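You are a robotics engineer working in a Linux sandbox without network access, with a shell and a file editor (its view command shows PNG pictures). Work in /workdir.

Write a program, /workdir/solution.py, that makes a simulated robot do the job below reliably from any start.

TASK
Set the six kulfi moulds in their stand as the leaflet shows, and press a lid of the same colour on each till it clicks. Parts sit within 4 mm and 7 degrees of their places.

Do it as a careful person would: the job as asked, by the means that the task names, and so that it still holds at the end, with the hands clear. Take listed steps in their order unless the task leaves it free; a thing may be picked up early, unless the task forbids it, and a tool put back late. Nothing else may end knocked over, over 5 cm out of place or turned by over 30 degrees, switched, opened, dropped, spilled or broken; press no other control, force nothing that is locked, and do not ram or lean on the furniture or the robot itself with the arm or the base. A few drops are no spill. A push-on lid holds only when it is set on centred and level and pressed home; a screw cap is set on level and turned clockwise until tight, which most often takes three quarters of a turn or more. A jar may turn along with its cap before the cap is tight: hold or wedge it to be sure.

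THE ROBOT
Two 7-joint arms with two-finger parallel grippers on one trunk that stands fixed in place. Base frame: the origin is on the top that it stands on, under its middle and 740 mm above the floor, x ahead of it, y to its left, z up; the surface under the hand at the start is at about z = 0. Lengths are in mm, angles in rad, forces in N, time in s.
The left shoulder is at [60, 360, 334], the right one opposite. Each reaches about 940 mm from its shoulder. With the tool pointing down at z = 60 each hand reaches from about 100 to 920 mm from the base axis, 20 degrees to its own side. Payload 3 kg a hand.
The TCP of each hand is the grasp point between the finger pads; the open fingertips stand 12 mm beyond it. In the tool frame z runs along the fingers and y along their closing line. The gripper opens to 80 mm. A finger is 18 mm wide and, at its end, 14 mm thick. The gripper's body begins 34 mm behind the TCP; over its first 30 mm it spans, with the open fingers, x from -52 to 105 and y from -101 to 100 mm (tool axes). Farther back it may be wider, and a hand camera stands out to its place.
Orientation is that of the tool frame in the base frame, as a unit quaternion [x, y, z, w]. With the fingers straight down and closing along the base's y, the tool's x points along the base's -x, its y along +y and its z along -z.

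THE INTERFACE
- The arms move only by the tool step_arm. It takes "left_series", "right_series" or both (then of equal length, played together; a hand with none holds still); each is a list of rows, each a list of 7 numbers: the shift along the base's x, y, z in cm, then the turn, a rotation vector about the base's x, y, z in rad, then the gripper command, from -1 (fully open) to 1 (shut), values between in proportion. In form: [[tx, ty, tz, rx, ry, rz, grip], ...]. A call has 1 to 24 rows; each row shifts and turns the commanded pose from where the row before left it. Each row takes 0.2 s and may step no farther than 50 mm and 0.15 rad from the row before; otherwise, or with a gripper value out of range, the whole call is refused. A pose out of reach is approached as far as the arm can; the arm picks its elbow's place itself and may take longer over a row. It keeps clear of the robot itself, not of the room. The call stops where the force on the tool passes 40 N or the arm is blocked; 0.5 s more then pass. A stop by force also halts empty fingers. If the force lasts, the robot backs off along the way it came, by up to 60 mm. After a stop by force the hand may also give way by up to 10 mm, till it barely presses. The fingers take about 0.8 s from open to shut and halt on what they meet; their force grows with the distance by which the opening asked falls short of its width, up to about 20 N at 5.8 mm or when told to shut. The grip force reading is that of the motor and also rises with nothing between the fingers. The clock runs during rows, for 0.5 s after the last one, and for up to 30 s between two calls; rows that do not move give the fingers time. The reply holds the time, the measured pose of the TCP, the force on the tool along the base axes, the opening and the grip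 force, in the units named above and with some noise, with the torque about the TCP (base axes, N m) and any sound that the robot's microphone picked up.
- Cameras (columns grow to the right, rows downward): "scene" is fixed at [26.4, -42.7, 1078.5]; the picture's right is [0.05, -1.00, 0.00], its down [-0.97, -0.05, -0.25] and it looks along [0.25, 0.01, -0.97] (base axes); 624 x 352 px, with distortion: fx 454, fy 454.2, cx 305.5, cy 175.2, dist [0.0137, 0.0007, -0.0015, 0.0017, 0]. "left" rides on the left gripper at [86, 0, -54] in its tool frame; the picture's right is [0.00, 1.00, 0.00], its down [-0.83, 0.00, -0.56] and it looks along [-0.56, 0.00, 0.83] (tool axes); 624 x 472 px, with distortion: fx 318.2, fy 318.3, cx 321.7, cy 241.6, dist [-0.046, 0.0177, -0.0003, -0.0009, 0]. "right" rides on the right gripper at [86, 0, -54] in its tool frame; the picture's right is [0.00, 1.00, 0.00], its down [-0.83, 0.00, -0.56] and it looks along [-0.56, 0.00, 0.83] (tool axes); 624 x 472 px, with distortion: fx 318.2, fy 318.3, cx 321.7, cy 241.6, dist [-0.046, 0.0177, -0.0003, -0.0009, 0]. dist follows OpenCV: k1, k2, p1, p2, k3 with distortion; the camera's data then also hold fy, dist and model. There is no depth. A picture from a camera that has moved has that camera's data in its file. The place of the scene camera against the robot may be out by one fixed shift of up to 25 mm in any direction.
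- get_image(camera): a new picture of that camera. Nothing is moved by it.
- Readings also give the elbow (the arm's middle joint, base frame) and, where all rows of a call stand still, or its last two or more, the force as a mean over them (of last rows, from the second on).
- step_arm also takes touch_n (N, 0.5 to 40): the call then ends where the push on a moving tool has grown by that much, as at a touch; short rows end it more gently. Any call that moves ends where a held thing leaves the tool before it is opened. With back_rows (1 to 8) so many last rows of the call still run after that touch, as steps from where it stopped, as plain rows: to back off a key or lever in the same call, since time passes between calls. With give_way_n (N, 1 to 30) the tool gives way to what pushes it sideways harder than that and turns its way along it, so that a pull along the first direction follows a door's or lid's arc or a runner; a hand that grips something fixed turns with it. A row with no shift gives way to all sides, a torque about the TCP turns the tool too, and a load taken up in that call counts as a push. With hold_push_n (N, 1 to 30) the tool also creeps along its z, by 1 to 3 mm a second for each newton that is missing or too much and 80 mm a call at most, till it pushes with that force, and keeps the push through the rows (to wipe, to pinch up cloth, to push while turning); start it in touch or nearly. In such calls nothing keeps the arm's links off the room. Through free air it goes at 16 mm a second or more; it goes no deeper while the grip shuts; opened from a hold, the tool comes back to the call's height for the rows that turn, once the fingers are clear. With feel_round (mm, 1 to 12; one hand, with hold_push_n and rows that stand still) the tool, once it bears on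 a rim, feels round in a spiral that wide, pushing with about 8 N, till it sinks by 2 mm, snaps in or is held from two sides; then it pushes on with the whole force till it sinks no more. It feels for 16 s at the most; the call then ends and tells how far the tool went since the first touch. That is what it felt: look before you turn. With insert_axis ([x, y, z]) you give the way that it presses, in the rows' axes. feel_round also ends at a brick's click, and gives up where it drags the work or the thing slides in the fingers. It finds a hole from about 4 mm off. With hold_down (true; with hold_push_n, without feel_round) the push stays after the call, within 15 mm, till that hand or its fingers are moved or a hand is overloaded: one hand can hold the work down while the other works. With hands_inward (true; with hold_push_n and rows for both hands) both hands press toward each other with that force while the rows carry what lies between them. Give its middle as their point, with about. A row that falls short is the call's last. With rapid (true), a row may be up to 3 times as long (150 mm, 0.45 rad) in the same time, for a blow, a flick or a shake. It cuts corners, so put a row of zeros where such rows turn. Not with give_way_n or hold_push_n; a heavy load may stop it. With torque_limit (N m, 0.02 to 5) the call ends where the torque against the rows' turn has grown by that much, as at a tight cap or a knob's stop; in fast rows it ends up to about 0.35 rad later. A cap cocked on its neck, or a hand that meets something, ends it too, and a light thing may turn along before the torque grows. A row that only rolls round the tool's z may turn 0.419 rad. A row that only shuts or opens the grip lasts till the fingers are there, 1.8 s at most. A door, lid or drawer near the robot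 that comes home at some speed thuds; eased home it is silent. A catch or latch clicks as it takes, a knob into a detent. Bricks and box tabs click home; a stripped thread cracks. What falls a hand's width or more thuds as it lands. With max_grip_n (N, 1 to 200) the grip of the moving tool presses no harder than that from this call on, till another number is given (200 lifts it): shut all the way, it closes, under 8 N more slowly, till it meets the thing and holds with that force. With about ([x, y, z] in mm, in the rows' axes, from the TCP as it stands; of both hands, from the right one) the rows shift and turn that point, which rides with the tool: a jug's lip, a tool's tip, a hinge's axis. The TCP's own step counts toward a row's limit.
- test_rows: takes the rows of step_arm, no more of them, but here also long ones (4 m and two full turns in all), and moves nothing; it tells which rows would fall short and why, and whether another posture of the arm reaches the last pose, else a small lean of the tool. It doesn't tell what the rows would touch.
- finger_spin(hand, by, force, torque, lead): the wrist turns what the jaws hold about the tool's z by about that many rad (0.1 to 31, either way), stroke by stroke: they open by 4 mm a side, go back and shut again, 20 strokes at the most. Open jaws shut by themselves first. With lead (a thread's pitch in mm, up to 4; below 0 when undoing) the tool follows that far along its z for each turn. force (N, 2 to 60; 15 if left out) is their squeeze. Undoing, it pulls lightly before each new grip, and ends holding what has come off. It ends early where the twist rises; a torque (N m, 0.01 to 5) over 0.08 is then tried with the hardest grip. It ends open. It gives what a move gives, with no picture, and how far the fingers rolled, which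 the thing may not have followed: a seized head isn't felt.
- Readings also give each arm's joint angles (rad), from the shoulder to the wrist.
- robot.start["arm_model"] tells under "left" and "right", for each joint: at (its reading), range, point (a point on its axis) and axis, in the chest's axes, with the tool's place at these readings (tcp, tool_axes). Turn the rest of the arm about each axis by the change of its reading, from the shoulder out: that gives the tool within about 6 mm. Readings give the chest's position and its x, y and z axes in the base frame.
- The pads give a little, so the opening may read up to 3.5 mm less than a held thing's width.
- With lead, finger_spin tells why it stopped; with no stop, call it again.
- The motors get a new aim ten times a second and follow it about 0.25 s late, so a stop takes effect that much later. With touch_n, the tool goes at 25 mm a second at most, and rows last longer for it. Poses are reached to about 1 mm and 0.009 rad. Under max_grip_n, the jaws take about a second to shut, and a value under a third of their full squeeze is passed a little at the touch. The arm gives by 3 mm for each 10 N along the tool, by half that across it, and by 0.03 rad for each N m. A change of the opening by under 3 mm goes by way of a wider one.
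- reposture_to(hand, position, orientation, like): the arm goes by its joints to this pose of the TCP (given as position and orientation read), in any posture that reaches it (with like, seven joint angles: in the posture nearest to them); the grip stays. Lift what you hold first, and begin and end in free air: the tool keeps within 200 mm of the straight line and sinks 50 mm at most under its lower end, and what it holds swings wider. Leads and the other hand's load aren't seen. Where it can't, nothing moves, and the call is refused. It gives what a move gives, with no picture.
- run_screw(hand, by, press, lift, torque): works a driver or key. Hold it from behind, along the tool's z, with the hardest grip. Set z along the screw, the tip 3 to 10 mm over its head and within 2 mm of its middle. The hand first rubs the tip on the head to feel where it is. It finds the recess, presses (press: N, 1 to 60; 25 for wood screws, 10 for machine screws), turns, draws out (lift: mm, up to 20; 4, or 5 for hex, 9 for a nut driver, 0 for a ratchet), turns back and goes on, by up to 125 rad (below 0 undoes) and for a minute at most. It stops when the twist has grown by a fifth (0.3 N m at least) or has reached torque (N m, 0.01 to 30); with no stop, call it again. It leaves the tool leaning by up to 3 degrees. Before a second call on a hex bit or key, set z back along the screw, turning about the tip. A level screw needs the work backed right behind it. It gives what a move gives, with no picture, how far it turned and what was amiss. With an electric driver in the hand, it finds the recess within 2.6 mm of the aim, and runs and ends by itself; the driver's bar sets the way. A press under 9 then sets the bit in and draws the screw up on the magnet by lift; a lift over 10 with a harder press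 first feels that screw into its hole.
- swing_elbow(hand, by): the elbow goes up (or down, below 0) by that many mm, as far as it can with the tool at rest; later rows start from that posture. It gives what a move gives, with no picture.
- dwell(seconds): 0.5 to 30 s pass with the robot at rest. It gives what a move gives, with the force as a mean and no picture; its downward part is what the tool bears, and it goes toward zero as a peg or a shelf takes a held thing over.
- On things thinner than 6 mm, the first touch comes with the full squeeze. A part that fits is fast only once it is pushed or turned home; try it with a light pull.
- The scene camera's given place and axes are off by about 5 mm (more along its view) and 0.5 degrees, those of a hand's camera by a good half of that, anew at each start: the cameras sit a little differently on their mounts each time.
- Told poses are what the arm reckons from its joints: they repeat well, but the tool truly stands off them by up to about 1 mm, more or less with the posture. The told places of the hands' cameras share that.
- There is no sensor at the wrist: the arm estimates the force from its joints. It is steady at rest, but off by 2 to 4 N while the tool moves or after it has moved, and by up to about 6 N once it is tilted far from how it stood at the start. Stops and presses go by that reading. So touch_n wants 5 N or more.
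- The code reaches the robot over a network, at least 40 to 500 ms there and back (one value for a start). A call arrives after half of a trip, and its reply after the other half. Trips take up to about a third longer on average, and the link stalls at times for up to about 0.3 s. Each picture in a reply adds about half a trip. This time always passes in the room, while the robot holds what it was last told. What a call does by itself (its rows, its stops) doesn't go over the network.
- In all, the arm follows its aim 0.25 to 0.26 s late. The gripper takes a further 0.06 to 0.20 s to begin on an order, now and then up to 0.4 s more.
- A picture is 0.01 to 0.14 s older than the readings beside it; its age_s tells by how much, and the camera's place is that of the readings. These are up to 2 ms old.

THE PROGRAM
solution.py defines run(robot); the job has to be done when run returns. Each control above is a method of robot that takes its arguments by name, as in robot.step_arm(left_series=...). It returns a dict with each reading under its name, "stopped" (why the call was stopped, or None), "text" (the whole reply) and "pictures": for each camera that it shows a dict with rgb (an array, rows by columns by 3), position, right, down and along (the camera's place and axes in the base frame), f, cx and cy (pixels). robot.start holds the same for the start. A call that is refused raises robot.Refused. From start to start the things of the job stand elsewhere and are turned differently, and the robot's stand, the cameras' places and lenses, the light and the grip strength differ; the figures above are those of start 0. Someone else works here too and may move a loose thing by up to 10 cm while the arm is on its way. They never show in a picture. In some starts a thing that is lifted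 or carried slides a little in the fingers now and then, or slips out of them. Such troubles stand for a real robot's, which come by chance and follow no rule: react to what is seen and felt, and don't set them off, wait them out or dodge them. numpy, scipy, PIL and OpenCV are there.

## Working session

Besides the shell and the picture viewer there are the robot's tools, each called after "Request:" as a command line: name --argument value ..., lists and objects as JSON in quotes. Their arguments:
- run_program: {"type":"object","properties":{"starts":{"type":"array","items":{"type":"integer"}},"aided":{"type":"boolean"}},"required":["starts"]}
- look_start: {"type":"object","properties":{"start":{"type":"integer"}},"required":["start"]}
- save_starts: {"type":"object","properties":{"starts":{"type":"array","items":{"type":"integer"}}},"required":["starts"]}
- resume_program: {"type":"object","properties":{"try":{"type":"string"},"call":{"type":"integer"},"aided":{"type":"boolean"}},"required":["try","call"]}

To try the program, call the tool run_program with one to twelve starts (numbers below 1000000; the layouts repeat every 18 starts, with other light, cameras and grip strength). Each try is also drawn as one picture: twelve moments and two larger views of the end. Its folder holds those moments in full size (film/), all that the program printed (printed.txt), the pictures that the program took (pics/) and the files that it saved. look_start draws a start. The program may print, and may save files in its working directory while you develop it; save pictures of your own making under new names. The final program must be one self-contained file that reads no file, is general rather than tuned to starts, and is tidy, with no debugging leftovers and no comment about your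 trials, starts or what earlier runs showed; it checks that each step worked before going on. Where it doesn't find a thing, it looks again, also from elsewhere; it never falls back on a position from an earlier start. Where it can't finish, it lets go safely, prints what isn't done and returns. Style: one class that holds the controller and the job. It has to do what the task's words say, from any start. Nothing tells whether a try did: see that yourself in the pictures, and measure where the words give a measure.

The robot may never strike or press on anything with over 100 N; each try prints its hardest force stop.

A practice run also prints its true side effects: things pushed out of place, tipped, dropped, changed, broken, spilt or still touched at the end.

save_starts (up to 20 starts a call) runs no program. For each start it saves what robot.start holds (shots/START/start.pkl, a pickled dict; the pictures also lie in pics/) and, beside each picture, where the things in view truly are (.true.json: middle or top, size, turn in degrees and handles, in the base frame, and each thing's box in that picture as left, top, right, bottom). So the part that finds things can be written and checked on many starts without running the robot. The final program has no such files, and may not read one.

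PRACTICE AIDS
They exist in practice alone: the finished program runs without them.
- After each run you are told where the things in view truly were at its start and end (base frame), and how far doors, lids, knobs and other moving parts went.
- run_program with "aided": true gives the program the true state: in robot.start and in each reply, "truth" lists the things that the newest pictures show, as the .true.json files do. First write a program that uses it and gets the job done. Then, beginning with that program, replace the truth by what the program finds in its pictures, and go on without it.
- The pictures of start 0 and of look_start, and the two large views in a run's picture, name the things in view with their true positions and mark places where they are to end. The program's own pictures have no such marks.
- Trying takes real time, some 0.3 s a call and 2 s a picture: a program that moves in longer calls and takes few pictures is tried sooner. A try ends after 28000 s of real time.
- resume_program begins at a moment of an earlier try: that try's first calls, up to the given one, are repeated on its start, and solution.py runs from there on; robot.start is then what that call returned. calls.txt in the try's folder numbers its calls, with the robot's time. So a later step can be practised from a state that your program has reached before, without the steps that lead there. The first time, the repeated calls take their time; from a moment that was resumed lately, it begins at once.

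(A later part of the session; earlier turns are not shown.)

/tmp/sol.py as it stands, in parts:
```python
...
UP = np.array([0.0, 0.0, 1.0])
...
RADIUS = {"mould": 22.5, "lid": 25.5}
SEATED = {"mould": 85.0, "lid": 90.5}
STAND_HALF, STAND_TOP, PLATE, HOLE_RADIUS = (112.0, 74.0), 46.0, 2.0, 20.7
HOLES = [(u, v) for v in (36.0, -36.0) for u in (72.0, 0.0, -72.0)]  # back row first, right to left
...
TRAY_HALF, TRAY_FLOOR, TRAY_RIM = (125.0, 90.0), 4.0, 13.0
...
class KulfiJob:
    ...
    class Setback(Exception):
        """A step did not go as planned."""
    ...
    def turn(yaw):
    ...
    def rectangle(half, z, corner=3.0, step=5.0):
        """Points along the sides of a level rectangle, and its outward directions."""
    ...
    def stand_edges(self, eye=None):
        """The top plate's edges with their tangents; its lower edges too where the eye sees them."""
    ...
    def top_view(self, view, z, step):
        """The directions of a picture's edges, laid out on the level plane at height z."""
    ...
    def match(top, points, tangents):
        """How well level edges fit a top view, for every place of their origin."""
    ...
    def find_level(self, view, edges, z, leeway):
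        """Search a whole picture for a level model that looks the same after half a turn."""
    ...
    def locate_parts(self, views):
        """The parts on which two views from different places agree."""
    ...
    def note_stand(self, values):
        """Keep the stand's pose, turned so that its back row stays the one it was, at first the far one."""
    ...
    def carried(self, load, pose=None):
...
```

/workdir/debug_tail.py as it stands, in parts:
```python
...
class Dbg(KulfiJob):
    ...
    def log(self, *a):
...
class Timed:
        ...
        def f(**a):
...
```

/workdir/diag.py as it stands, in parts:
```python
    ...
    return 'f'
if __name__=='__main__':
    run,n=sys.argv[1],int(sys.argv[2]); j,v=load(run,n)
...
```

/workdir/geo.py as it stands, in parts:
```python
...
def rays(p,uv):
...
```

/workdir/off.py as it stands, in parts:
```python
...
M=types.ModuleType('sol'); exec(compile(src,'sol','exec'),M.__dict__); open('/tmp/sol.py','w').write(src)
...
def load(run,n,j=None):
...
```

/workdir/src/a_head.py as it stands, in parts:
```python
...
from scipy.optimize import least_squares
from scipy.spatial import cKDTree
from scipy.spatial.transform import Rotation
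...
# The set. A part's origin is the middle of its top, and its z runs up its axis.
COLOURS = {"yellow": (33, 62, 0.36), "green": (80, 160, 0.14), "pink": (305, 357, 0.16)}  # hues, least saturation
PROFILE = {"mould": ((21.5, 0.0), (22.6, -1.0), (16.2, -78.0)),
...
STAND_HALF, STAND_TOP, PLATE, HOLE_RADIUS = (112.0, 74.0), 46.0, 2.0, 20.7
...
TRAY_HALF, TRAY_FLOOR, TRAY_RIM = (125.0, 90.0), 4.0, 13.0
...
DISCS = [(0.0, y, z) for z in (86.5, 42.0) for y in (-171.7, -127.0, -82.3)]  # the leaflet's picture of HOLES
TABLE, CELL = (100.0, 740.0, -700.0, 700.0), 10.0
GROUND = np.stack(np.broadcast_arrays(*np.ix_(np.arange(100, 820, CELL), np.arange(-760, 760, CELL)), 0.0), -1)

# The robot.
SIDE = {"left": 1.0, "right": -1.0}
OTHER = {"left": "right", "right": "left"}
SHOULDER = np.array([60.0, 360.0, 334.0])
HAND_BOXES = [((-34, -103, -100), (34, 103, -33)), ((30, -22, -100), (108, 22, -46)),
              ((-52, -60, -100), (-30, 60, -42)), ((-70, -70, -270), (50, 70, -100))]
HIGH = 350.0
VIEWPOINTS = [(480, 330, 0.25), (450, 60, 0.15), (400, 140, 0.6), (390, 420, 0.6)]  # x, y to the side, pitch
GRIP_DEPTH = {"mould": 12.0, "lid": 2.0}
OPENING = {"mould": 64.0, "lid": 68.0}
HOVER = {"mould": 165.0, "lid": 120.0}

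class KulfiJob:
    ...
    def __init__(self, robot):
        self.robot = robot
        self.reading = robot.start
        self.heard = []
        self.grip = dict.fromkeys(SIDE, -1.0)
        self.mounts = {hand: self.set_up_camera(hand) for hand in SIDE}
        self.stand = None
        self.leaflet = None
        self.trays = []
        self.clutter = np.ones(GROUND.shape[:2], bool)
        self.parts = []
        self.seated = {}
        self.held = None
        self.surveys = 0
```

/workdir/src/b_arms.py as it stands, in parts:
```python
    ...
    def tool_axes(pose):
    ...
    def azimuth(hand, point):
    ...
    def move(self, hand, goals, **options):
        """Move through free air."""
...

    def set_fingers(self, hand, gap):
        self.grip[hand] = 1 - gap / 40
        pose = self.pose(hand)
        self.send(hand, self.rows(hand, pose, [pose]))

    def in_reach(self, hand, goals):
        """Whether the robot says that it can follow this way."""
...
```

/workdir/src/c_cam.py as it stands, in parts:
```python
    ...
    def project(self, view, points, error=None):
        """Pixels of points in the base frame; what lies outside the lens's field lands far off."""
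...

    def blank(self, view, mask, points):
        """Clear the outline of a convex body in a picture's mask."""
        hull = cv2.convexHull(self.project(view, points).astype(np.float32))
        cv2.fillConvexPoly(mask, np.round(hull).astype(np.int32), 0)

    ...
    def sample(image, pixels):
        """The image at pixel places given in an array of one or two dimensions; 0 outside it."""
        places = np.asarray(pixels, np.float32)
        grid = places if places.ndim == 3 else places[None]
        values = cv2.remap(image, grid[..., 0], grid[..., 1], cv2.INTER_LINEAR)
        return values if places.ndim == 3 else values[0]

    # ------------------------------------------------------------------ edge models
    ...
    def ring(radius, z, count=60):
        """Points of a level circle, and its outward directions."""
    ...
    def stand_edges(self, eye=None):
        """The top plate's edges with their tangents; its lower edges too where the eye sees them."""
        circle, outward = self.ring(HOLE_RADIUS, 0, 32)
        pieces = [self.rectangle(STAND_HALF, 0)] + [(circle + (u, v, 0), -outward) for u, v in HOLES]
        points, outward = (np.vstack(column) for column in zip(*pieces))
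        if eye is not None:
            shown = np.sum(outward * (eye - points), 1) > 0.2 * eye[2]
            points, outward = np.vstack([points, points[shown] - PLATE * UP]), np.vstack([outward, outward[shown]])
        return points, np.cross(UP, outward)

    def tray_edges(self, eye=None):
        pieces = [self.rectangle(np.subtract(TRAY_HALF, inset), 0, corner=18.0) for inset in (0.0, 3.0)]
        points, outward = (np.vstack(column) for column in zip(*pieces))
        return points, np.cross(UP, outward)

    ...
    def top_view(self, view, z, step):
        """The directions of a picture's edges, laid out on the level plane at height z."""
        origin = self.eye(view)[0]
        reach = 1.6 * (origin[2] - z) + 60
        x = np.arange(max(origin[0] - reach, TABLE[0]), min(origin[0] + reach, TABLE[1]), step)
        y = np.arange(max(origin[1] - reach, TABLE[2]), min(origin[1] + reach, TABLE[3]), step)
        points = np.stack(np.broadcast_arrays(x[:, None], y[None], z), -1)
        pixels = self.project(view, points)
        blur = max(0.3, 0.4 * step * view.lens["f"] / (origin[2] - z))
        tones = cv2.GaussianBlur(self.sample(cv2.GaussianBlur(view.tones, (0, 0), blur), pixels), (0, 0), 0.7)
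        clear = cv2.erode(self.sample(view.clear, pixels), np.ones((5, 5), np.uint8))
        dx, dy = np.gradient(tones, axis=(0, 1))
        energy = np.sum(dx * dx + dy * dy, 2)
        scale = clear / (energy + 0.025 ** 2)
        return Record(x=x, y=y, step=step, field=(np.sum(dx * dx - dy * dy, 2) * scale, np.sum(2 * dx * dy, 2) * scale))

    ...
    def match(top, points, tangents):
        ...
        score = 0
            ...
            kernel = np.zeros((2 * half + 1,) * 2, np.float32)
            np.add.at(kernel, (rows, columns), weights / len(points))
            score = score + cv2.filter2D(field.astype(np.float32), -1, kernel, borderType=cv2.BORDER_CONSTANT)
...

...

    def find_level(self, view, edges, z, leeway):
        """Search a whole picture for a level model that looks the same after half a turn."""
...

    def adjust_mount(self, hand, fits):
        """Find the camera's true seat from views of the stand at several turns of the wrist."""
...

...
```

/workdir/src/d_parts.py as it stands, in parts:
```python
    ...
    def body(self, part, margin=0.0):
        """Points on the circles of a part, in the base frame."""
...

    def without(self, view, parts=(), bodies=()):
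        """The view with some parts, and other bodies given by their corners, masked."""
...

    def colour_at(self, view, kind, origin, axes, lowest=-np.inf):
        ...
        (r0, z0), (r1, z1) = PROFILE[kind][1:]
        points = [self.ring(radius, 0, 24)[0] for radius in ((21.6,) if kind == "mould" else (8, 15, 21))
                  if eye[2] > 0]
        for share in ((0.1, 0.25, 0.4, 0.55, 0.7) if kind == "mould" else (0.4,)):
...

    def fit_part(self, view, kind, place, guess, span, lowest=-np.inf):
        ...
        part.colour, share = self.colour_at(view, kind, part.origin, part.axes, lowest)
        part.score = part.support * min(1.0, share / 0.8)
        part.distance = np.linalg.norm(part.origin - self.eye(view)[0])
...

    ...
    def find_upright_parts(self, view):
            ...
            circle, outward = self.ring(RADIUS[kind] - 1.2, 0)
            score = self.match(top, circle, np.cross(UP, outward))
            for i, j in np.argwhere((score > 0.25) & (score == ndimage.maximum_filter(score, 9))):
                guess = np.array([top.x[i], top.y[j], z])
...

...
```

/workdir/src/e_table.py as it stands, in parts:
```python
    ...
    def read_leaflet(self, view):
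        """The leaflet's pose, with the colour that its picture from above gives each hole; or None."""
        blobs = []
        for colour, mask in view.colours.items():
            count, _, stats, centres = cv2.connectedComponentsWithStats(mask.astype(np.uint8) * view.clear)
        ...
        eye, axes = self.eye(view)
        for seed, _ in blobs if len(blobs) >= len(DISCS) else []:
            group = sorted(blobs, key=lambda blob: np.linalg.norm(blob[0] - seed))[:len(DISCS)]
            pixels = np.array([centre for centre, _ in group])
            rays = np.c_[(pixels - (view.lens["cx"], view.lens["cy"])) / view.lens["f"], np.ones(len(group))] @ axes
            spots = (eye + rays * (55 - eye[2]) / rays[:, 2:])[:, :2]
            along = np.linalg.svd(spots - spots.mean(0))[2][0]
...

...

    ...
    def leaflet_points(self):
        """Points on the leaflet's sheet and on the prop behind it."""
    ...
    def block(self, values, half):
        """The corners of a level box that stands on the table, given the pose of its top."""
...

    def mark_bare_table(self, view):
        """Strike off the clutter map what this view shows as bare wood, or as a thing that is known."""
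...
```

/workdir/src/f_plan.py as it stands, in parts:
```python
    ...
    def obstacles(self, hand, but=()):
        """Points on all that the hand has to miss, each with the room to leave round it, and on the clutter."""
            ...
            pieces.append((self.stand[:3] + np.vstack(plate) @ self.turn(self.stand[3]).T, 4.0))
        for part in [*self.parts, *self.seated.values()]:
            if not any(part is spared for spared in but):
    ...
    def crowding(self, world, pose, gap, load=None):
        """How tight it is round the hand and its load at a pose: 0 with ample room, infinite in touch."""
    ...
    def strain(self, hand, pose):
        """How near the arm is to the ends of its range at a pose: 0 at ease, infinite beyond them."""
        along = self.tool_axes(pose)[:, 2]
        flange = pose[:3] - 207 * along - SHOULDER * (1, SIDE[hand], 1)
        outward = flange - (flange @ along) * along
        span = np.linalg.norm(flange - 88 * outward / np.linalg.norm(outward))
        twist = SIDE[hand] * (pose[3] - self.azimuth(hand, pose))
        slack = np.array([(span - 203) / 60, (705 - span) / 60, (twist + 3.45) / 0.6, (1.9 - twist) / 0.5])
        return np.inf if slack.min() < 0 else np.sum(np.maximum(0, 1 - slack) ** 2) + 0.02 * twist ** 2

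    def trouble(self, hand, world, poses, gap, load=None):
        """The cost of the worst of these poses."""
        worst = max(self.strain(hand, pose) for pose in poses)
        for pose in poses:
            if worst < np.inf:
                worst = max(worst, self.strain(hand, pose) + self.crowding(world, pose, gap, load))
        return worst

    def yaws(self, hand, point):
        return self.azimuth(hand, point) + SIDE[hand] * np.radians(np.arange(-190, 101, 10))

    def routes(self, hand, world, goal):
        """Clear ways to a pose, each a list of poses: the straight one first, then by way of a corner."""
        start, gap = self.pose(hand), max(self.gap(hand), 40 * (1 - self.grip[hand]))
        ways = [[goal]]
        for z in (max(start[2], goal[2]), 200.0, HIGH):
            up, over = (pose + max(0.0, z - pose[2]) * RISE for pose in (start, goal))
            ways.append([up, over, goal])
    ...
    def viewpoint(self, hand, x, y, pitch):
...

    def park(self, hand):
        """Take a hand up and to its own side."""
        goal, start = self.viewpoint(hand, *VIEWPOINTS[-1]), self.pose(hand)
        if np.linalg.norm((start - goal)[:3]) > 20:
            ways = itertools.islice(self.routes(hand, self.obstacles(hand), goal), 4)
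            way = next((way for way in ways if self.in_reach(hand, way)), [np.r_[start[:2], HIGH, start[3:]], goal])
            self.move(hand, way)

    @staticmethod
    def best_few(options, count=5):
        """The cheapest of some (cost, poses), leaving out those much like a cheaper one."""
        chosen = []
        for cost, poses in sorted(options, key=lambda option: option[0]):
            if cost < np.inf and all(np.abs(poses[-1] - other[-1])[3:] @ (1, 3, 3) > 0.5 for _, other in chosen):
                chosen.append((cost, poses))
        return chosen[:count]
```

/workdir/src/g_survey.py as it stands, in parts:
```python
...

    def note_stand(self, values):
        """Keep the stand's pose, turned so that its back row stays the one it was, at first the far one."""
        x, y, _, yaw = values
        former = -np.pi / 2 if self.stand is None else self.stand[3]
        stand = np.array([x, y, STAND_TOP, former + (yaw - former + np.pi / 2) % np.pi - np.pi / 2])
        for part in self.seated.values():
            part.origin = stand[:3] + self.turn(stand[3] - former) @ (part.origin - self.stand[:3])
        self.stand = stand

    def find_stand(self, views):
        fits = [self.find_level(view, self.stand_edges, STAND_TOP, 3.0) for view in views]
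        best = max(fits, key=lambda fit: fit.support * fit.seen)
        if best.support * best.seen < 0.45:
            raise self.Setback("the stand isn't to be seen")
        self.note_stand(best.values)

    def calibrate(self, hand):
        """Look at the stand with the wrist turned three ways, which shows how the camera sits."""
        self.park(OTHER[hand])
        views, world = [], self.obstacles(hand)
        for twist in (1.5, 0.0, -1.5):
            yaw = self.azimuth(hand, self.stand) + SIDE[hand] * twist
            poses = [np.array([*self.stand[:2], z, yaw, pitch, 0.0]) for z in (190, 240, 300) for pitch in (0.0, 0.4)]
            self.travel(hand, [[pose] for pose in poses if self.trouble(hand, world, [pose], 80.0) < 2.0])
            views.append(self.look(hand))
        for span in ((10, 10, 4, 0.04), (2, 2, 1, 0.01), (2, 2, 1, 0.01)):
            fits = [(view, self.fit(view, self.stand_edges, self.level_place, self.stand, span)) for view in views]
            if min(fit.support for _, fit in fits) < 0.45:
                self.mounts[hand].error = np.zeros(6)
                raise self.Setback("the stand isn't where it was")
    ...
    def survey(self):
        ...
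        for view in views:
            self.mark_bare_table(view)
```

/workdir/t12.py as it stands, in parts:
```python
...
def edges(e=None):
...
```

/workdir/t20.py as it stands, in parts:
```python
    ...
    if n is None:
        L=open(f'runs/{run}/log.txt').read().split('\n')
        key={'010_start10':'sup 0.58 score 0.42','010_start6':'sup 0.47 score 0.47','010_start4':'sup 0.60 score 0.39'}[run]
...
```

```bash
cd /workdir && cp -r src src_v1 && python - <<'E'
def sub(f,a,b):
    s=open(f).read(); assert s.count(a)==1,(f,a,s.count(a)); open(f,'w').write(s.replace(a,b))
def between(f,a,b,new):
    s=open(f).read(); i=s.index(a); k=s.index(b,i) if b else len(s); open(f,'w').write(s[:i]+new+s[k:])
H='src/a_head.py'
sub(H,'"green": (80, 160, 0.14)','"green": (70, 165, 0.14)')
sub(H,'''TABLE, CELL = (100.0, 740.0, -700.0, 700.0), 10.0
GROUND = np.stack(np.broadcast_arrays(*np.ix_(np.arange(100, 820, CELL), np.arange(-760, 760, CELL)), 0.0), -1)
''','''TABLE = (100.0, 740.0, -700.0, 700.0)
SPACE = np.moveaxis(np.mgrid[100:820:10.0, -760:760:10.0, 0:140:15.0], 0, -1)  # where other things may stand
''')
sub(H,'''HIGH = 350.0
''','''HIGH = 350.0
POSTURE = [0.0, -0.27, 0.0, 2.28, 0.0, 1.73, 0.0]  # the joints of a parked arm
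MEETING = np.array([440.0, 0.0, 320.0])  # where one hand passes a part to the other
PITCHES = (0.0, 0.2, -0.2, 0.35, -0.45, 0.5, 0.65, 0.8, 1.0)
''')
sub(H,'np.ones(GROUND.shape[:2], bool)','np.ones(SPACE.shape[:3], bool)')
sub(H,'''        self.held = None
''','''        self.clicked = set()
        self.held = None
        self.failures = []
''')
B='src/b_arms.py'
sub(B,'''    def set_fingers(self, hand, gap):''','''    def swing(self, hand, tcp, tool, like=None):
        """Go by the joints to a pose high over the table; tell whether the arm got there."""
        try:
            self.reading = self.robot.reposture_to(
                hand=hand, position=tcp.tolist(), orientation=Rotation.from_matrix(tool).as_quat().tolist(),
                like=like or list(self.reading[f"{hand}_joint angles"]))
        except self.robot.Refused:
            return False
        return np.linalg.norm(self.pose(hand)[:3] - tcp) < 8

    def set_fingers(self, hand, gap):''')
C='src/c_cam.py'
sub(C,'''    def blank(self, view, mask, points):''','''    def rays(self, view, pixels):
        """The directions in which these pixels look, in the base frame."""
        lens = view.lens
        matrix = np.array([[lens["f"], 0, lens["cx"]], [0, lens.get("fy", lens["f"]), lens["cy"]], [0, 0, 1]])
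        flat = cv2.undistortPoints(np.array(pixels, float)[:, None], matrix, np.array(lens.get("dist", np.zeros(5))))
        return np.c_[flat[:, 0], np.ones(len(flat))] @ self.eye(view)[1]

    @staticmethod
    def patches(view, colour, largest, least_fill):
        """The centres of the patches of a colour in a picture."""
        mask = view.colours[colour].astype(np.uint8) * view.clear
        _, _, stats, centres = cv2.connectedComponentsWithStats(mask)
        return [centre for centre, (_, _, width, height, area) in zip(centres[1:], stats[1:])
                if 80 < area < largest and area > least_fill * width * height]

    def blank(self, view, mask, points):''')
sub(C,'''        """The image at pixel places given in an array of one or two dimensions; 0 outside it."""
        places = np.asarray(pixels, np.float32)
        grid = places if places.ndim == 3 else places[None]
        values = cv2.remap(image, grid[..., 0], grid[..., 1], cv2.INTER_LINEAR)
        return values if places.ndim == 3 else values[0]
''','''        """The image at an array of pixel places; 0 outside it."""
        grid = np.asarray(pixels, np.float32).reshape(len(pixels), -1, 2)
        return cv2.remap(image, grid, None, cv2.INTER_LINEAR).reshape(pixels.shape[:-1] + image.shape[2:])
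''')
D='src/d_parts.py'
sub(D,'''        points = [self.ring(radius, 0, 24)[0] for radius in ((21.6,) if kind == "mould" else (8, 15, 21))
                  if eye[2] > 0]''','''        glancing = abs(eye[2]) < 0.68 * np.linalg.norm(eye)  # gloss then hides the colour of the top
        points = [self.ring(radius, 0, 24)[0] for radius in ((21.6,) if kind == "mould" else (8, 15, 21))
                  if not glancing]''')
sub(D,'min(1.0, share / 0.8)','min(1.0, share / 0.7)')
T='src/e_table.py'
between(T,'''        blobs = []
        for colour, mask''','''        for seed, _ in blobs''','''        blobs = [(centre, colour) for colour in COLOURS for centre in self.patches(view, colour, 3000, 0.62)]
        eye = self.eye(view)[0]
''')
sub(T,'''            rays = np.c_[(pixels - (view.lens["cx"], view.lens["cy"])) / view.lens["f"], np.ones(len(group))] @ axes
''','''            rays = self.rays(view, pixels)
''')
between(T,'''    def mark_bare_table''',None,'''    def carve_clutter(self, view):
        """Strike off the clutter map the space through which this view sees bare wood, or a thing that is known."""
        wood = (view.hue > 11) & (view.hue < 32) & (view.saturation > 0.15) & (view.saturation < 0.7)
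        unknown = 1 - cv2.morphologyEx(wood.astype(np.uint8), cv2.MORPH_OPEN, np.ones((7, 7), np.uint8))
        bodies = [self.body(part, 4) for part in self.known_parts()] + [self.block(self.stand, np.add(STAND_HALF, 5))]
        for points in bodies + [self.block(tray, np.add(TRAY_HALF, 6)) for tray in self.trays]:
            self.blank(view, unknown, points)
        self.clutter &= self.sample((1 - unknown) * view.clear, self.project(view, SPACE)) == 0

    def clutter_points(self):
        """Points on the outside of the space that has never been seen empty and rests on the table."""
        ground = self.clutter[..., 0].copy()
        if self.leaflet:
            ground &= KDTree(self.leaflet_points()[:, :2]).query(SPACE[:, :, 0, :2])[0] > 20
        ground = ndimage.binary_dilation(ndimage.binary_opening(ground, np.ones((3, 3))), np.ones((5, 5)))
        solid = self.clutter & ground[..., None]
        return SPACE[solid & ~ndimage.binary_erosion(solid)]
''')
sub(H,'import cKDTree','import KDTree')
sub(D,'''    def without(self, view, parts=(), bodies=()):''','''    def known_parts(self):
        return [*self.parts, *self.seated.values()]

    def without(self, view, parts=(), bodies=()):''')
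P='src/f_plan.py'
sub(P,'for part in [*self.parts, *self.seated.values()]:','for part in self.known_parts():')
between(P,'''        along = self.tool_axes(pose)[:, 2]
        flange''','''    def yaws(''','''        along = self.tool_axes(pose)[:, 2]
        flange = pose[:3] - 207 * along - SHOULDER * (1, SIDE[hand], 1)
        outward = flange - (flange @ along) * along
        wrist = flange - 88 * outward / np.linalg.norm(outward)
        span = np.linalg.norm(wrist)
        forearm = np.arccos(min(1.0, (span ** 2 + FOREARM ** 2 - UPPER_ARM ** 2) / (2 * span * FOREARM))) + 0.21
        bend = np.arccos(wrist @ along / span) - forearm
        twist = SIDE[hand] * (pose[3] - self.azimuth(hand, pose))
        slack = np.array([(span - 203) / 60, (705 - span) / 60, (bend + 0.5) / 0.35, (twist + 3.45) / 0.6,
                          (1.9 - twist) / 0.5, (SIDE[hand] * pose[1] + 280) / 80])
        return np.inf if slack.min() < 0 else np.sum(np.maximum(0, 1 - slack) ** 2) + 0.02 * twist ** 2

    @staticmethod
    def alike(a, b):
        return np.linalg.norm((a - b)[:2]) < 70 and np.abs(a - b)[3:] @ (1, 3, 3) < 0.5

    def trouble(self, hand, world, poses, gap, load=None):
        """The cost of the worst of these poses, and more where something went wrong before."""
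        worst = max(self.strain(hand, pose) for pose in poses)
        for pose in poses[::-1]:
            if worst < np.inf:
                worst = max(worst, self.strain(hand, pose) + self.crowding(world, pose, gap, load))
        return worst + 1.5 * sum(side == hand and self.alike(pose, poses[-1]) for side, pose in self.failures)

''')
sub(H,'''SHOULDER = np.array([60.0, 360.0, 334.0])''','''SHOULDER, UPPER_ARM, FOREARM = np.array([60.0, 360.0, 334.0]), 326.6, 392.8''')
between(P,'''    def park(self, hand):''',None,'''    def park(self, hand):
        """Take a hand up and to its own side, with its elbow on top."""
        home, start = self.viewpoint(hand, *VIEWPOINTS[-1]), self.pose(hand)
        if np.linalg.norm((start - home)[:3]) < 20:
            return
        wound = abs(self.reading[f"{hand}_joint angles"][2]) > 1.0
        if start[2] < MEETING[2] - 40:
            goal = self.viewpoint(hand, *VIEWPOINTS[-2]) if wound else home
            ways = itertools.islice(self.routes(hand, self.obstacles(hand), goal), 4)
            way = next((way for way in ways if self.in_reach(hand, way)), [np.r_[start[:2], HIGH, start[3:]], goal])
            self.move(hand, way)
        if wound or abs(start[4]) + abs(start[5]) > 1.2:
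            self.swing(hand, home[:3], self.tool_axes(home), POSTURE)
        if np.linalg.norm((self.pose(hand) - home)[:3]) > 20:
            self.move(hand, [home])

    def best_few(self, options, count=5):
        """The cheapest of some (cost, poses), leaving out those much like a cheaper one."""
        chosen = []
        for cost, poses in sorted(options, key=lambda option: option[0]):
            if cost < np.inf and not any(self.alike(poses[-1], other[-1]) for _, other in chosen):
                chosen.append((cost, poses))
        return chosen[:count]
''')
sub('src/g_survey.py','self.mark_bare_table(view)','self.carve_clutter(view)')
E
cat > surv.py <<'E'
from off import *
import re
def surveys(run):
    """lists of view numbers of each survey"""
    out=[];cur=[]
    L=open(f'runs/{run}/log.txt').read().split('\n'); last=None
    for l in L:
        m=re.search(r'send (\w+) \d+ \S+ \[(.*?)\]',l)
        if m: last=np.array(m.group(2).split(),float)
        m=re.search(r' look (\d+)',l)
        if m:
            if last is not None and last[2]>340: cur.append(int(m.group(1)))
            else: cur=[]
            if len(cur)==8: out.append(cur); cur=[]
        if ' survey ' in l: cur=[]
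    return out
def setup(run,ns):
    j,_=load(run,ns[-1])
    d=pickle.load(open(f'runs/{run}/view{20:03d}.pkl','rb'))
    if not j.mounts['left'].known: j.mounts=d['state']['mounts']
    j.clutter=np.ones(M.SPACE.shape[:3],bool)
    V=[];T=[]
    for n in ns:
        _,v=load(run,n,j)
        if j.held and j.held.hand==v.hand: v=j.without(v,[j.carried(j.held)])
        V.append(v)
        for t in v.truth or []:
            if not any(t['name']==u['name'] and np.linalg.norm(np.subtract(t['centre'],u['centre']))<15 for u in T): T.append(t)
    return j,V,T
if __name__=='__main__':
    for r in sorted(glob.glob('runs/010_*')): print(r,[s[0] for s in surveys(r[5:])])
E
python surv.py
```

```text
runs/010_start1 [1, 41, 68]
runs/010_start10 [1, 31, 41, 49, 57, 83, 91, 99]
runs/010_start11 [1, 21, 31, 41, 51, 61]
runs/010_start2 [1, 39, 47, 55, 63, 71]
runs/010_start4 [1, 53, 61, 71, 81, 89]
runs/010_start5 [1, 40, 49, 84]
runs/010_start6 [1, 43]
runs/010_start7 [1, 47, 56, 65, 74, 83]
runs/010_start8 [1, 21, 62, 71, 80, 88, 96]
runs/010_start9 [1, 20, 42, 52, 60, 68, 76]
```

```bash
cd /workdir && cat > t21.py <<'E'
from surv import *
ims=[]
for run,k in (('010_start2',1),('010_start8',4),('010_start10',2)):
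    j,V,T=setup(run,surveys(run)[k])
    ims.append(np.hstack([(np.clip(V[i].rgb,0,1)*255).astype(np.uint8)[...,::-1] for i in (2,3,6)]))
cv2.imwrite('v/a.png',np.vstack(ims))
E
python t21.py
```

```text
(no output)
```

View /workdir/v/a.png

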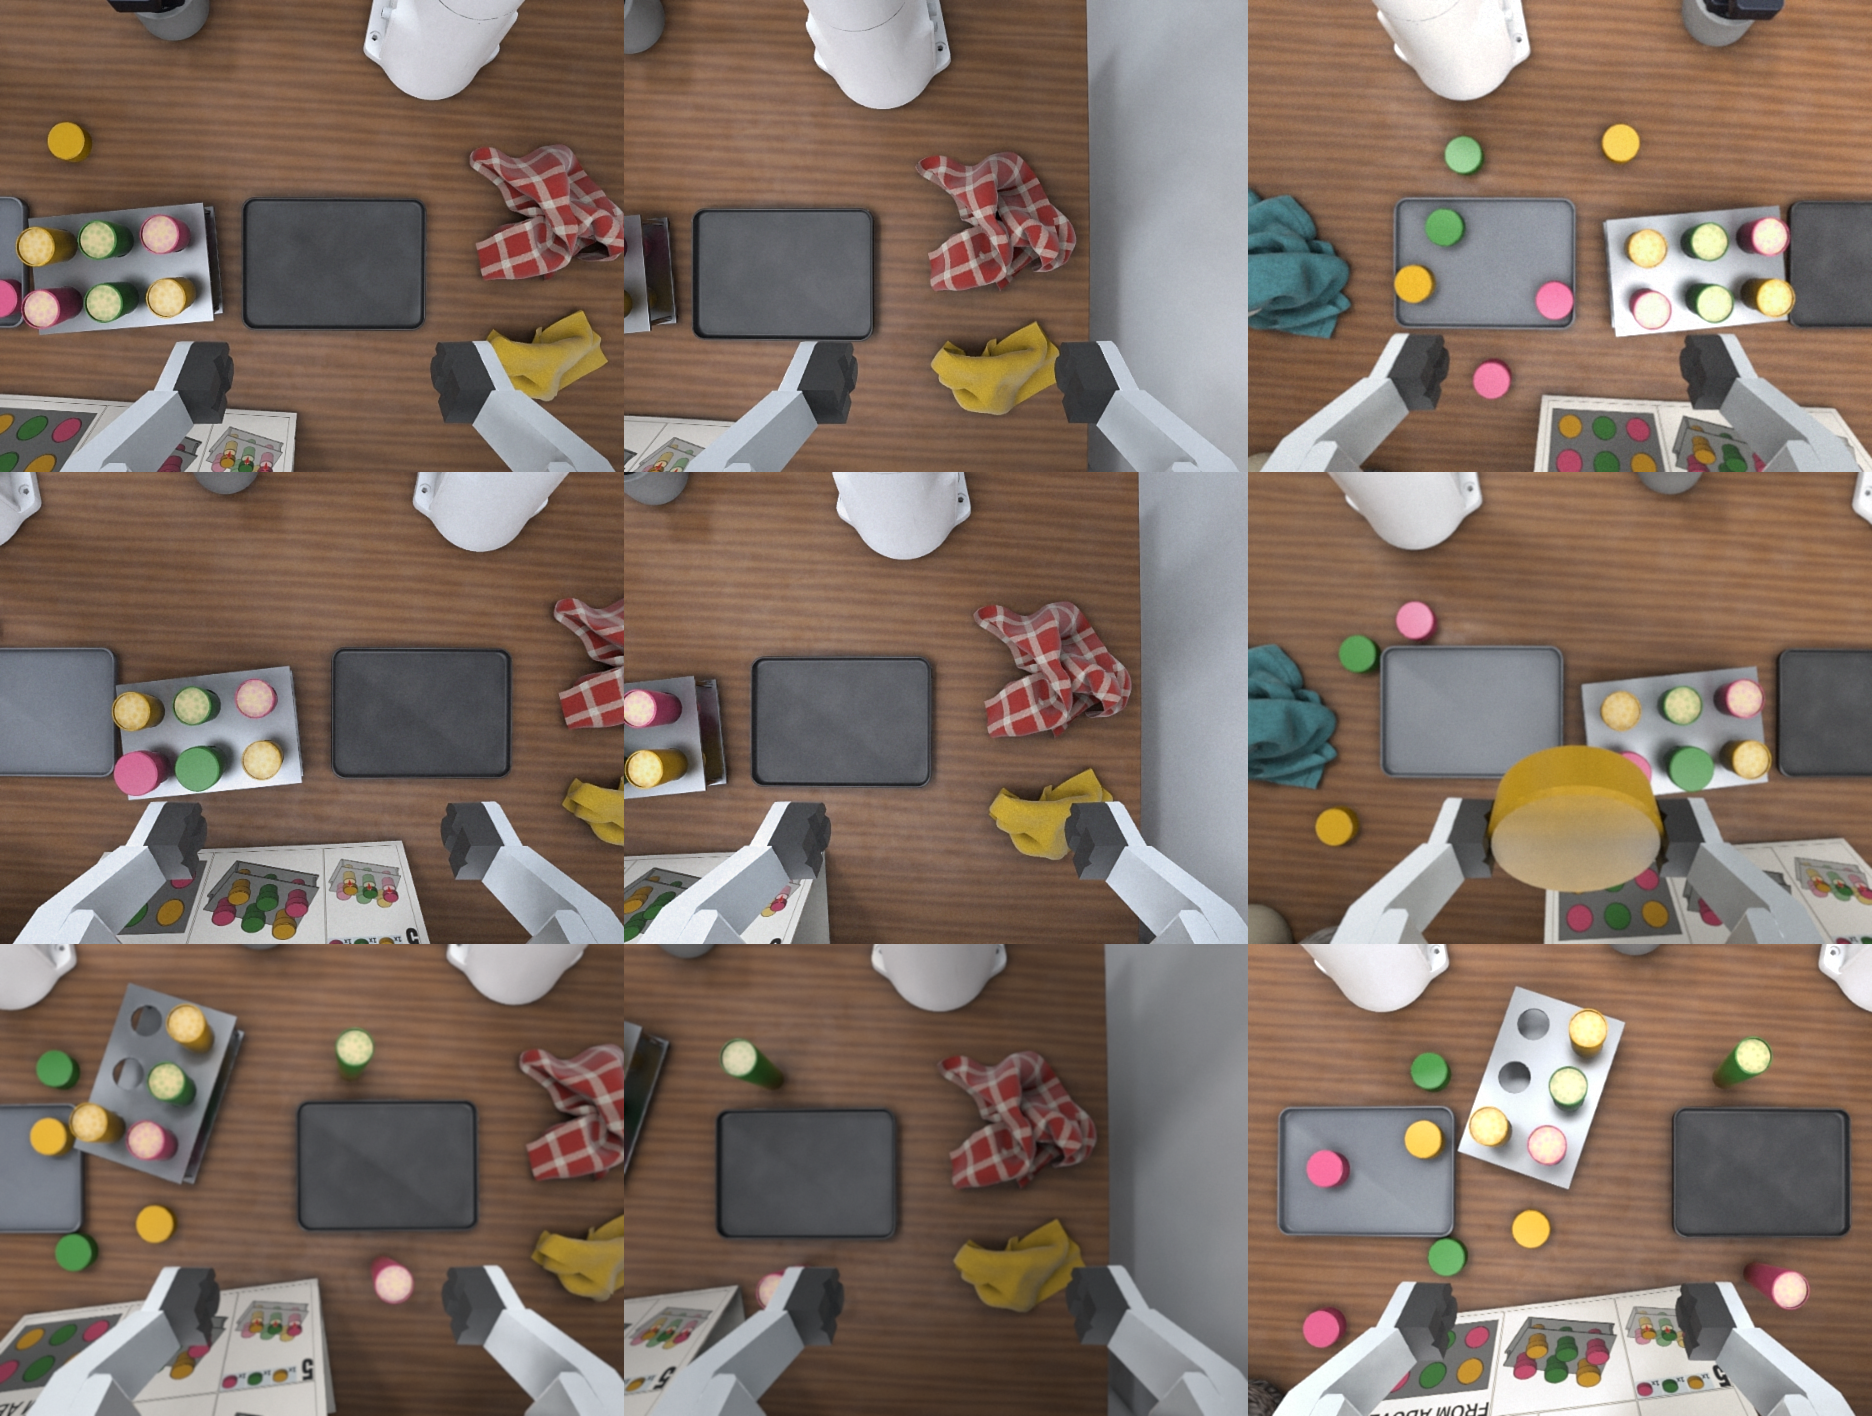

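```bash
cd /workdir && cat > ed.py <<'E'
def sub(f,a,b):
    s=open(f).read(); assert s.count(a)==1,(f,a,s.count(a)); open(f,'w').write(s.replace(a,b))
def between(f,a,b,new):
    s=open(f).read(); i=s.index(a); k=s.index(b,i) if b else len(s); open(f,'w').write(s[:i]+new+s[k:])
H,B,C,D,T,P,S,J=['/workdir/src/%s.py'%n for n in 'a_head b_arms c_cam d_parts e_table f_plan g_survey h_job'.split()]
E
python - <<'E'
from ed import *
sub(C,'''        pieces = [self.rectangle(STAND_HALF, 0)] + [(circle + (u, v, 0), -outward) for u, v in HOLES]
''','''        pieces = [self.rectangle(STAND_HALF, 0)] + [(circle + (u, v, 0), -outward) for hole, (u, v) in enumerate(HOLES)
                                                    if (hole, "mould") not in self.seated]
''')
sub(C,'''    def tray_edges(self, eye=None):''','''    def filled_stand_edges(self, eye=None):
        """The stand's edges, and those of the tops of the parts that sit in it."""
        pieces = [self.stand_edges(eye)]
        for hole, kind in self.seated:
            if kind == "lid" or (hole, "lid") not in self.seated:
                circle, outward = self.ring(RADIUS[kind] - 0.5, SEATED[kind] - STAND_TOP - 1, 32)
                pieces.append((circle + (*HOLES[hole], 0), np.cross(UP, outward)))
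        return [np.vstack(column) for column in zip(*pieces)]

    def tray_edges(self, eye=None):''')
sub(C,'''        reach = 1.6 * (origin[2] - z) + 60
''','''        reach = 1.6 * origin[2]
''')
sub(C,'''np.add.at(kernel, (rows, columns), weights / len(points))''','''np.add.at(kernel, (rows, columns), weights)''')
sub(D,'''np.cross(UP, outward))
            for i, j''','''np.cross(UP, outward)) / len(circle)
            for i, j''')
between(C,'''    def find_level(''','''    def adjust_mount''','''    def find_level(self, view, edges, z, leeway, heading=0.0):
        """Search a whole picture for a level model at height z, turned up to a quarter turn from the heading."""
        points, tangents = edges()
        layers = [(self.top_view(view, z + rise, 3.0), points[:, 2] == rise) for rise in np.unique(points[:, 2])]
        peaks = []
        for yaw in heading + np.radians(np.arange(-90, 90, 2.5)):
            axes = self.turn(yaw)
            score = sum(self.match(top, points[on] @ axes.T, tangents[on] @ axes.T) for top, on in layers)
            i, j = np.unravel_index(score.argmax(), score.shape)
            peaks.append((score[i, j], layers[0][0].x[i], layers[0][0].y[j], z, yaw))
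        return self.fit(view, edges, self.level_place, max(peaks)[1:], (5, 5, leeway, 0.03))

''')
between(S,'''    def note_stand''','''    def calibrate''','''    def note_stand(self, values):
        """Keep the stand's pose, and move the parts that sit in it along."""
        stand = np.array([values[0], values[1], STAND_TOP, values[3]])
        for part in self.seated.values():
            part.origin = stand[:3] + self.turn(stand[3] - self.stand[3]) @ (part.origin - self.stand[:3])
        self.stand = stand

    def find_stand(self, views):
        """Its back row stays the one that it was, and is at first the far one."""
        heading = -np.pi / 2 if self.stand is None else self.stand[3]
        fits = [self.find_level(view, self.filled_stand_edges, STAND_TOP, 2.0, heading) for view in views]
        best = max(fits, key=lambda fit: fit.support * fit.seen)
        if best.support * best.seen < 0.4:
            raise self.Setback("the stand isn't to be seen")
        self.note_stand(best.values)

    def find_trays(self, views):
        stand = self.block(self.stand, np.add(STAND_HALF, 4))
        fits = []
        for view in (self.without(view, self.known_parts(), [stand]) for view in views):
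            fits.append(self.find_level(view, self.tray_edges, TRAY_RIM, 0.3))
            fits += [self.fit(view, self.tray_edges, self.level_place, tray, (5, 5, 0.3, 0.03)) for tray in self.trays]
        self.trays = []
        for fit in sorted(fits, key=lambda fit: -fit.support * fit.seen):
            apart = all(np.linalg.norm((fit.values - tray)[:2]) > 170 for tray in self.trays)
            if apart and fit.support > 0.55 and fit.seen > 0.45:
                self.trays.append(fit.values)

''')
E
cat > t22.py <<'E'
from surv import *
import sys
for r in sorted(glob.glob('runs/010_*')):
  run=r[5:]
  for ns in surveys(run)[:4]:
    j,V,T=setup(run,ns)
    st=[t for t in T if t['name']=='kulfi stand'][0]
    steep=[v for v in V if j.eye(v)[1][2,2]<-.98]
    heading = -np.pi / 2 if j.stand is None else j.stand[3]
    t0=time.time()
    fits = [j.find_level(view, j.filled_stand_edges, 46., 2.0, heading) for view in steep]
    j.find_stand(steep); t1=time.time(); j.find_trays(steep)
    print(run,ns[0],len(j.seated),[(round(f.support*f.seen,2),round(np.linalg.norm(f.values[:2]-st['centre'][:2]))) for f in fits],'trays',[t[:2].round().tolist() for t in j.trays],'%.1f %.1f'%(t1-t0,time.time()-t1))
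E
python t22.py | sed 's/np.float64//g'
```

```text
010_start1 1 0 [((0.94), 1), ((0.52), 2), ((0.97), 1), ((0.26), 306)] trays [[359.0, -275.0], [361.0, 277.0]] 5.7 2.2
010_start1 41 6 [((0.74), 1), ((0.3), 2), ((0.7), 1), ((0.31), 316)] trays [[360.0, -275.0], [362.0, 275.0]] 8.4 2.0
010_start1 68 9 [((0.87), 0), ((0.57), 2), ((0.75), 1), ((0.37), 1)] trays [[360.0, -274.0], [361.0, 277.0]] 15.1 2.3
010_start10 1 0 [((0.88), 0), ((0.17), 334), ((0.98), 2), ((0.94), 1)] trays [[361.0, -374.0]] 5.1 2.1
010_start10 31 4 [((0.63), 1), ((0.23), 344), ((0.92), 2), ((0.68), 1)] trays [[361.0, -374.0], [359.0, 172.0]] 8.6 2.0
010_start10 41 4 [((0.79), 0), ((0.23), 336), ((0.9), 1), ((0.85), 1)] trays [[361.0, -374.0]] 10.5 2.2
010_start10 49 4 [((0.81), 0), ((0.25), 333), ((0.89), 2), ((0.87), 1)] trays [[361.0, -374.0], [360.0, 178.0]] 10.4 2.8
010_start11 1 0 [((0.94), 1), ((0.32), 185), ((0.97), 1), ((0.68), 1)] trays [[361.0, -324.0], [360.0, 223.0]] 5.2 2.1
010_start11 21 1 [((0.88), 1), ((0.34), 309), ((0.82), 1), ((0.48), 1)] trays [[361.0, -324.0], [360.0, 223.0]] 9.3 2.1
010_start11 31 1 [((0.97), 1), ((0.31), 298), ((0.97), 1), ((0.85), 1)] trays [[360.0, -325.0], [360.0, 222.0]] 10.4 2.3
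010_start11 41 1 [((0.95), 1), ((0.56), 1), ((0.96), 1), ((0.9), 1)] trays [[360.0, -324.0], [360.0, 224.0]] 11.0 2.5
010_start2 1 0 [((0.98), 1), ((0.34), 283), ((0.96), 2), ((0.6), 1)] trays [[359.0, -326.0], [360.0, 224.0]] 5.1 2.1
010_start2 39 6 [((0.86), 1), ((0.35), 290), ((0.75), 1), ((0.37), 292)] trays [[360.0, 224.0], [359.0, -326.0]] 8.6 2.0
010_start2 47 6 [((0.87), 1), ((0.32), 289), ((0.8), 1), ((0.55), 1)] trays [[359.0, 225.0], [359.0, -326.0]] 10.6 2.2
010_start2 55 6 [((0.91), 1), ((0.51), 2), ((0.9), 1), ((0.63), 2)] trays [[359.0, -326.0], [359.0, 224.0]] 10.4 2.5
010_start4 1 0 [((0.92), 3), ((0.33), 299), ((0.92), 2), ((0.68), 1)] trays [[360.0, -376.0], [360.0, 172.0]] 5.1 2.0
010_start4 53 8 [((0.62), 2), ((0.36), 301), ((0.52), 2), ((0.49), 2)] trays [[359.0, -376.0], [360.0, 173.0]] 12.8 2.2
010_start4 61 8 [((0.81), 2), ((0.28), 297), ((0.71), 2), ((0.79), 1)] trays [[358.0, -377.0], [360.0, 171.0]] 15.0 2.2
010_start4 71 8 [((0.71), 3), ((0.33), 292), ((0.52), 2), ((0.72), 2)] trays [[358.0, -373.0], [360.0, 171.0]] 14.9 2.5
010_start5 1 0 [((0.96), 1), ((0.29), 323), ((0.97), 1), ((0.78), 1)] trays [[360.0, -375.0], [362.0, 175.0]] 5.1 2.0
010_start5 40 6 [((0.64), 1), ((0.3), 320), ((0.73), 1), ((0.5), 2)] trays [[360.0, -375.0], [361.0, 175.0]] 8.1 2.0
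010_start5 49 6 [((0.85), 1), ((0.3), 315), ((0.89), 1), ((0.73), 1)] trays [[360.0, -375.0], [360.0, 176.0]] 10.2 2.2
010_start5 84 11 [((0.79), 1), ((0.29), 310), ((0.76), 1), ((0.67), 1)] trays [[360.0, -375.0], [360.0, 176.0]] 15.4 2.6
010_start6 1 0 [((0.94), 1), ((0.33), 300), ((0.97), 1), ((0.75), 1)] trays [[370.0, -383.0]] 5.7 2.4
010_start6 43 6 [((0.62), 0), ((0.3), 302), ((0.87), 1), ((0.54), 1)] trays [[370.0, -383.0], [363.0, 183.0]] 10.1 2.4
010_start7 1 0 [((0.98), 1), ((0.46), 1), ((0.95), 1), ((0.17), 320)] trays [[361.0, -276.0], [360.0, 276.0]] 6.9 2.7
010_start7 47 7 [((0.92), 0), ((0.27), 297), ((0.71), 1), ((0.17), 336)] trays [[360.0, 276.0], [360.0, -276.0]] 16.1 2.3
010_start7 56 7 [((0.9), 1), ((0.55), 0), ((0.74), 1), ((0.33), 2)] trays [[359.0, -275.0], [360.0, 276.0]] 19.1 2.7
010_start7 65 7 [((0.95), 1), ((0.7), 1), ((0.83), 0), ((0.42), 1)] trays [[359.0, -276.0], [360.0, 276.0]] 18.4 3.3
010_start8 1 0 [((0.93), 0), ((0.42), 1), ((0.92), 2), ((0.37), 2)] trays [[360.0, -276.0], [361.0, 276.0]] 6.4 2.5
010_start8 21 1 [((0.84), 0), ((0.35), 1), ((0.83), 1), ((0.27), 289)] trays [[360.0, -276.0], [361.0, 276.0]] 12.2 2.8
010_start8 62 8 [((0.88), 1), ((0.5), 0), ((0.73), 2), ((0.45), 2)] trays [[360.0, -276.0], [361.0, 276.0]] 21.4 3.2
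010_start8 71 8 [((0.81), 1), ((0.64), 1), ((0.51), 2), ((0.56), 1)] trays [[361.0, -274.0], [361.0, 276.0]] 20.0 3.1
010_start9 1 0 [((0.98), 0), ((0.88), 2), ((0.95), 1), ((0.32), 323)] trays [[359.0, -177.0], [393.0, 408.0]] 6.4 2.5
010_start9 20 1 [((0.93), 1), ((0.71), 2), ((0.69), 2), ((0.31), 326)] trays [[360.0, -177.0], [393.0, 408.0]] 10.4 2.3
010_start9 42 4 [((0.91), 1), ((0.89), 1), ((0.85), 2), ((0.28), 323)] trays [[359.0, -177.0], [396.0, 408.0]] 12.9 2.8
010_start9 52 4 [((0.91), 0), ((0.88), 1), ((0.86), 1), ((0.28), 314)] trays [[359.0, -177.0], [395.0, 411.0]] 12.3 3.2
```

```bash
cd /workdir && sed -i 's/best.support \* best.seen < 0.4:/best.support * best.seen < 0.45:/' src/g_survey.py && cat > t23.py <<'E'
from surv import *
for run,k in (('010_start10',0),('010_start10',2),('010_start6',0),('010_start7',0),('010_start9',3)):
    j,V,T=setup(run,surveys(run)[k])
    steep=[v for v in V if j.eye(v)[1][2,2]<-.98]
    j.find_stand(steep)
    stand = j.block(j.stand, np.add(M.STAND_HALF, 4))
    j.parts=j.locate_parts([j.without(v,j.seated.values()) for v in V])
    for v in V:
        v=j.without(v,j.known_parts(),[stand])
        f=j.find_level(v,j.tray_edges,13.,.3); print(run,v.hand,v.tcp.round(),f.values,'%.2f %.2f'%(f.support,f.seen))
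E
python t23.py
```

```text
010_start10 left [480. 330. 350.] [357.03 184.09  12.99  -1.57] 0.55 0.62
010_start10 left [449.  60. 350.] [356.29 174.6   13.11  -1.57] 0.62 0.62
010_start10 left [401. 141. 350.] [359.67 175.56  13.2   -1.57] 0.52 0.95
010_start10 left [389. 419. 349.] [359.73 186.37  13.    -1.57] 0.44 0.80
010_start10 right [ 480. -330.  350.] [ 368.42 -374.09   12.98   -1.57] 0.63 0.97
010_start10 right [450. -60. 350.] [360.28 174.04  13.02  -1.57] 0.75 0.57
010_start10 right [ 401. -140.  350.] [ 360.98 -372.74   12.7    -1.57] 0.94 0.99
010_start10 right [ 390. -421.  350.] [ 361.24 -373.67   13.02   -1.57] 0.96 0.98
010_start10 left [504. 279. 350.] [361.07 182.64  13.05  -1.58] 0.39 0.66
010_start10 left [475.  10. 350.] [616.99 -29.45  13.01  -1.44] 0.32 1.00
010_start10 left [425.  90. 350.] [359.38 175.44  13.24  -1.57] 0.50 1.00
010_start10 left [415. 370. 350.] [359.91 185.23  13.06  -1.57] 0.44 1.00
010_start10 right [ 504. -280.  350.] [ 361.28 -373.88   12.8    -1.57] 0.96 0.67
010_start10 right [475. -10. 350.] [357.69 176.25  13.07  -1.57] 0.74 0.63
010_start10 right [425. -90. 350.] [ 360.9  -372.69   12.68   -1.57] 0.92 0.98
010_start10 right [ 415. -371.  350.] [ 360.98 -373.71   12.86   -1.57] 0.96 0.99
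010_start6 left [480. 330. 350.] [363.35 183.27  13.01  -1.57] 0.44 0.82
010_start6 left [451.  60. 350.] [635.39 -72.43  12.94  -1.6 ] 0.42 0.91
010_start6 left [400. 140. 351.] [359.85 175.03  13.16  -1.57] 0.50 0.93
010_start6 left [390. 421. 350.] [359.77 187.87  13.05  -1.57] 0.53 0.88
010_start6 right [ 480. -329.  349.] [ 370.   -382.11   12.96   -1.57] 0.95 0.99
010_start6 right [450. -60. 350.] [635.77 -61.71  12.95   1.53] 0.40 1.00
010_start6 right [ 400. -141.  351.] [ 369.18 -383.23   13.15   -1.57] 0.94 0.98
010_start6 right [ 390. -421.  350.] [ 370.27 -383.05   13.13   -1.57] 0.95 0.96
010_start7 left [480. 330. 350.] [359.82 274.94  13.06  -1.56] 0.83 0.65
010_start7 left [450.  60. 350.] [359.84 275.69  13.08  -1.57] 0.79 0.58
010_start7 left [400. 141. 350.] [359.9  276.15  13.27  -1.58] 0.85 0.93
010_start7 left [390. 421. 350.] [360.09 286.56  13.06  -1.58] 0.62 0.85
010_start7 right [ 480. -330.  351.] [ 364.28 -275.1    13.     -1.57] 0.57 0.80
010_start7 right [450. -60. 350.] [ 644.95 -112.46   13.01   -0.28] 0.36 1.00
010_start7 right [ 400. -140.  350.] [ 359.36 -275.95   13.27   -1.57] 0.87 0.94
010_start7 right [ 390. -420.  349.] [ 360.52 -275.89   13.05   -1.58] 0.88 0.92
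010_start9 left [434. 240. 351.] [392.73 408.19  13.19  -1.52] 0.70 0.97
010_start9 left [405. -30. 350.] [ 359.01 -175.16   13.16   -1.57] 0.94 0.70
010_start9 left [356.  51. 350.] [ 359.23 -175.35   13.21   -1.57] 0.91 0.87
010_start9 left [345. 330. 349.] [392.55 407.86  13.13  -1.52] 0.67 0.80
010_start9 right [ 435. -240.  350.] [ 363.01 -175.1    13.14   -1.58] 0.87 1.00
010_start9 right [406.  31. 350.] [ 358.03 -174.91   13.21   -1.58] 0.94 0.70
010_start9 right [354. -51. 350.] [ 358.58 -176.75   13.34   -1.58] 0.93 0.89
010_start9 right [ 346. -330.  350.] [ 360.7  -176.7    12.85   -1.58] 0.92 0.83
```

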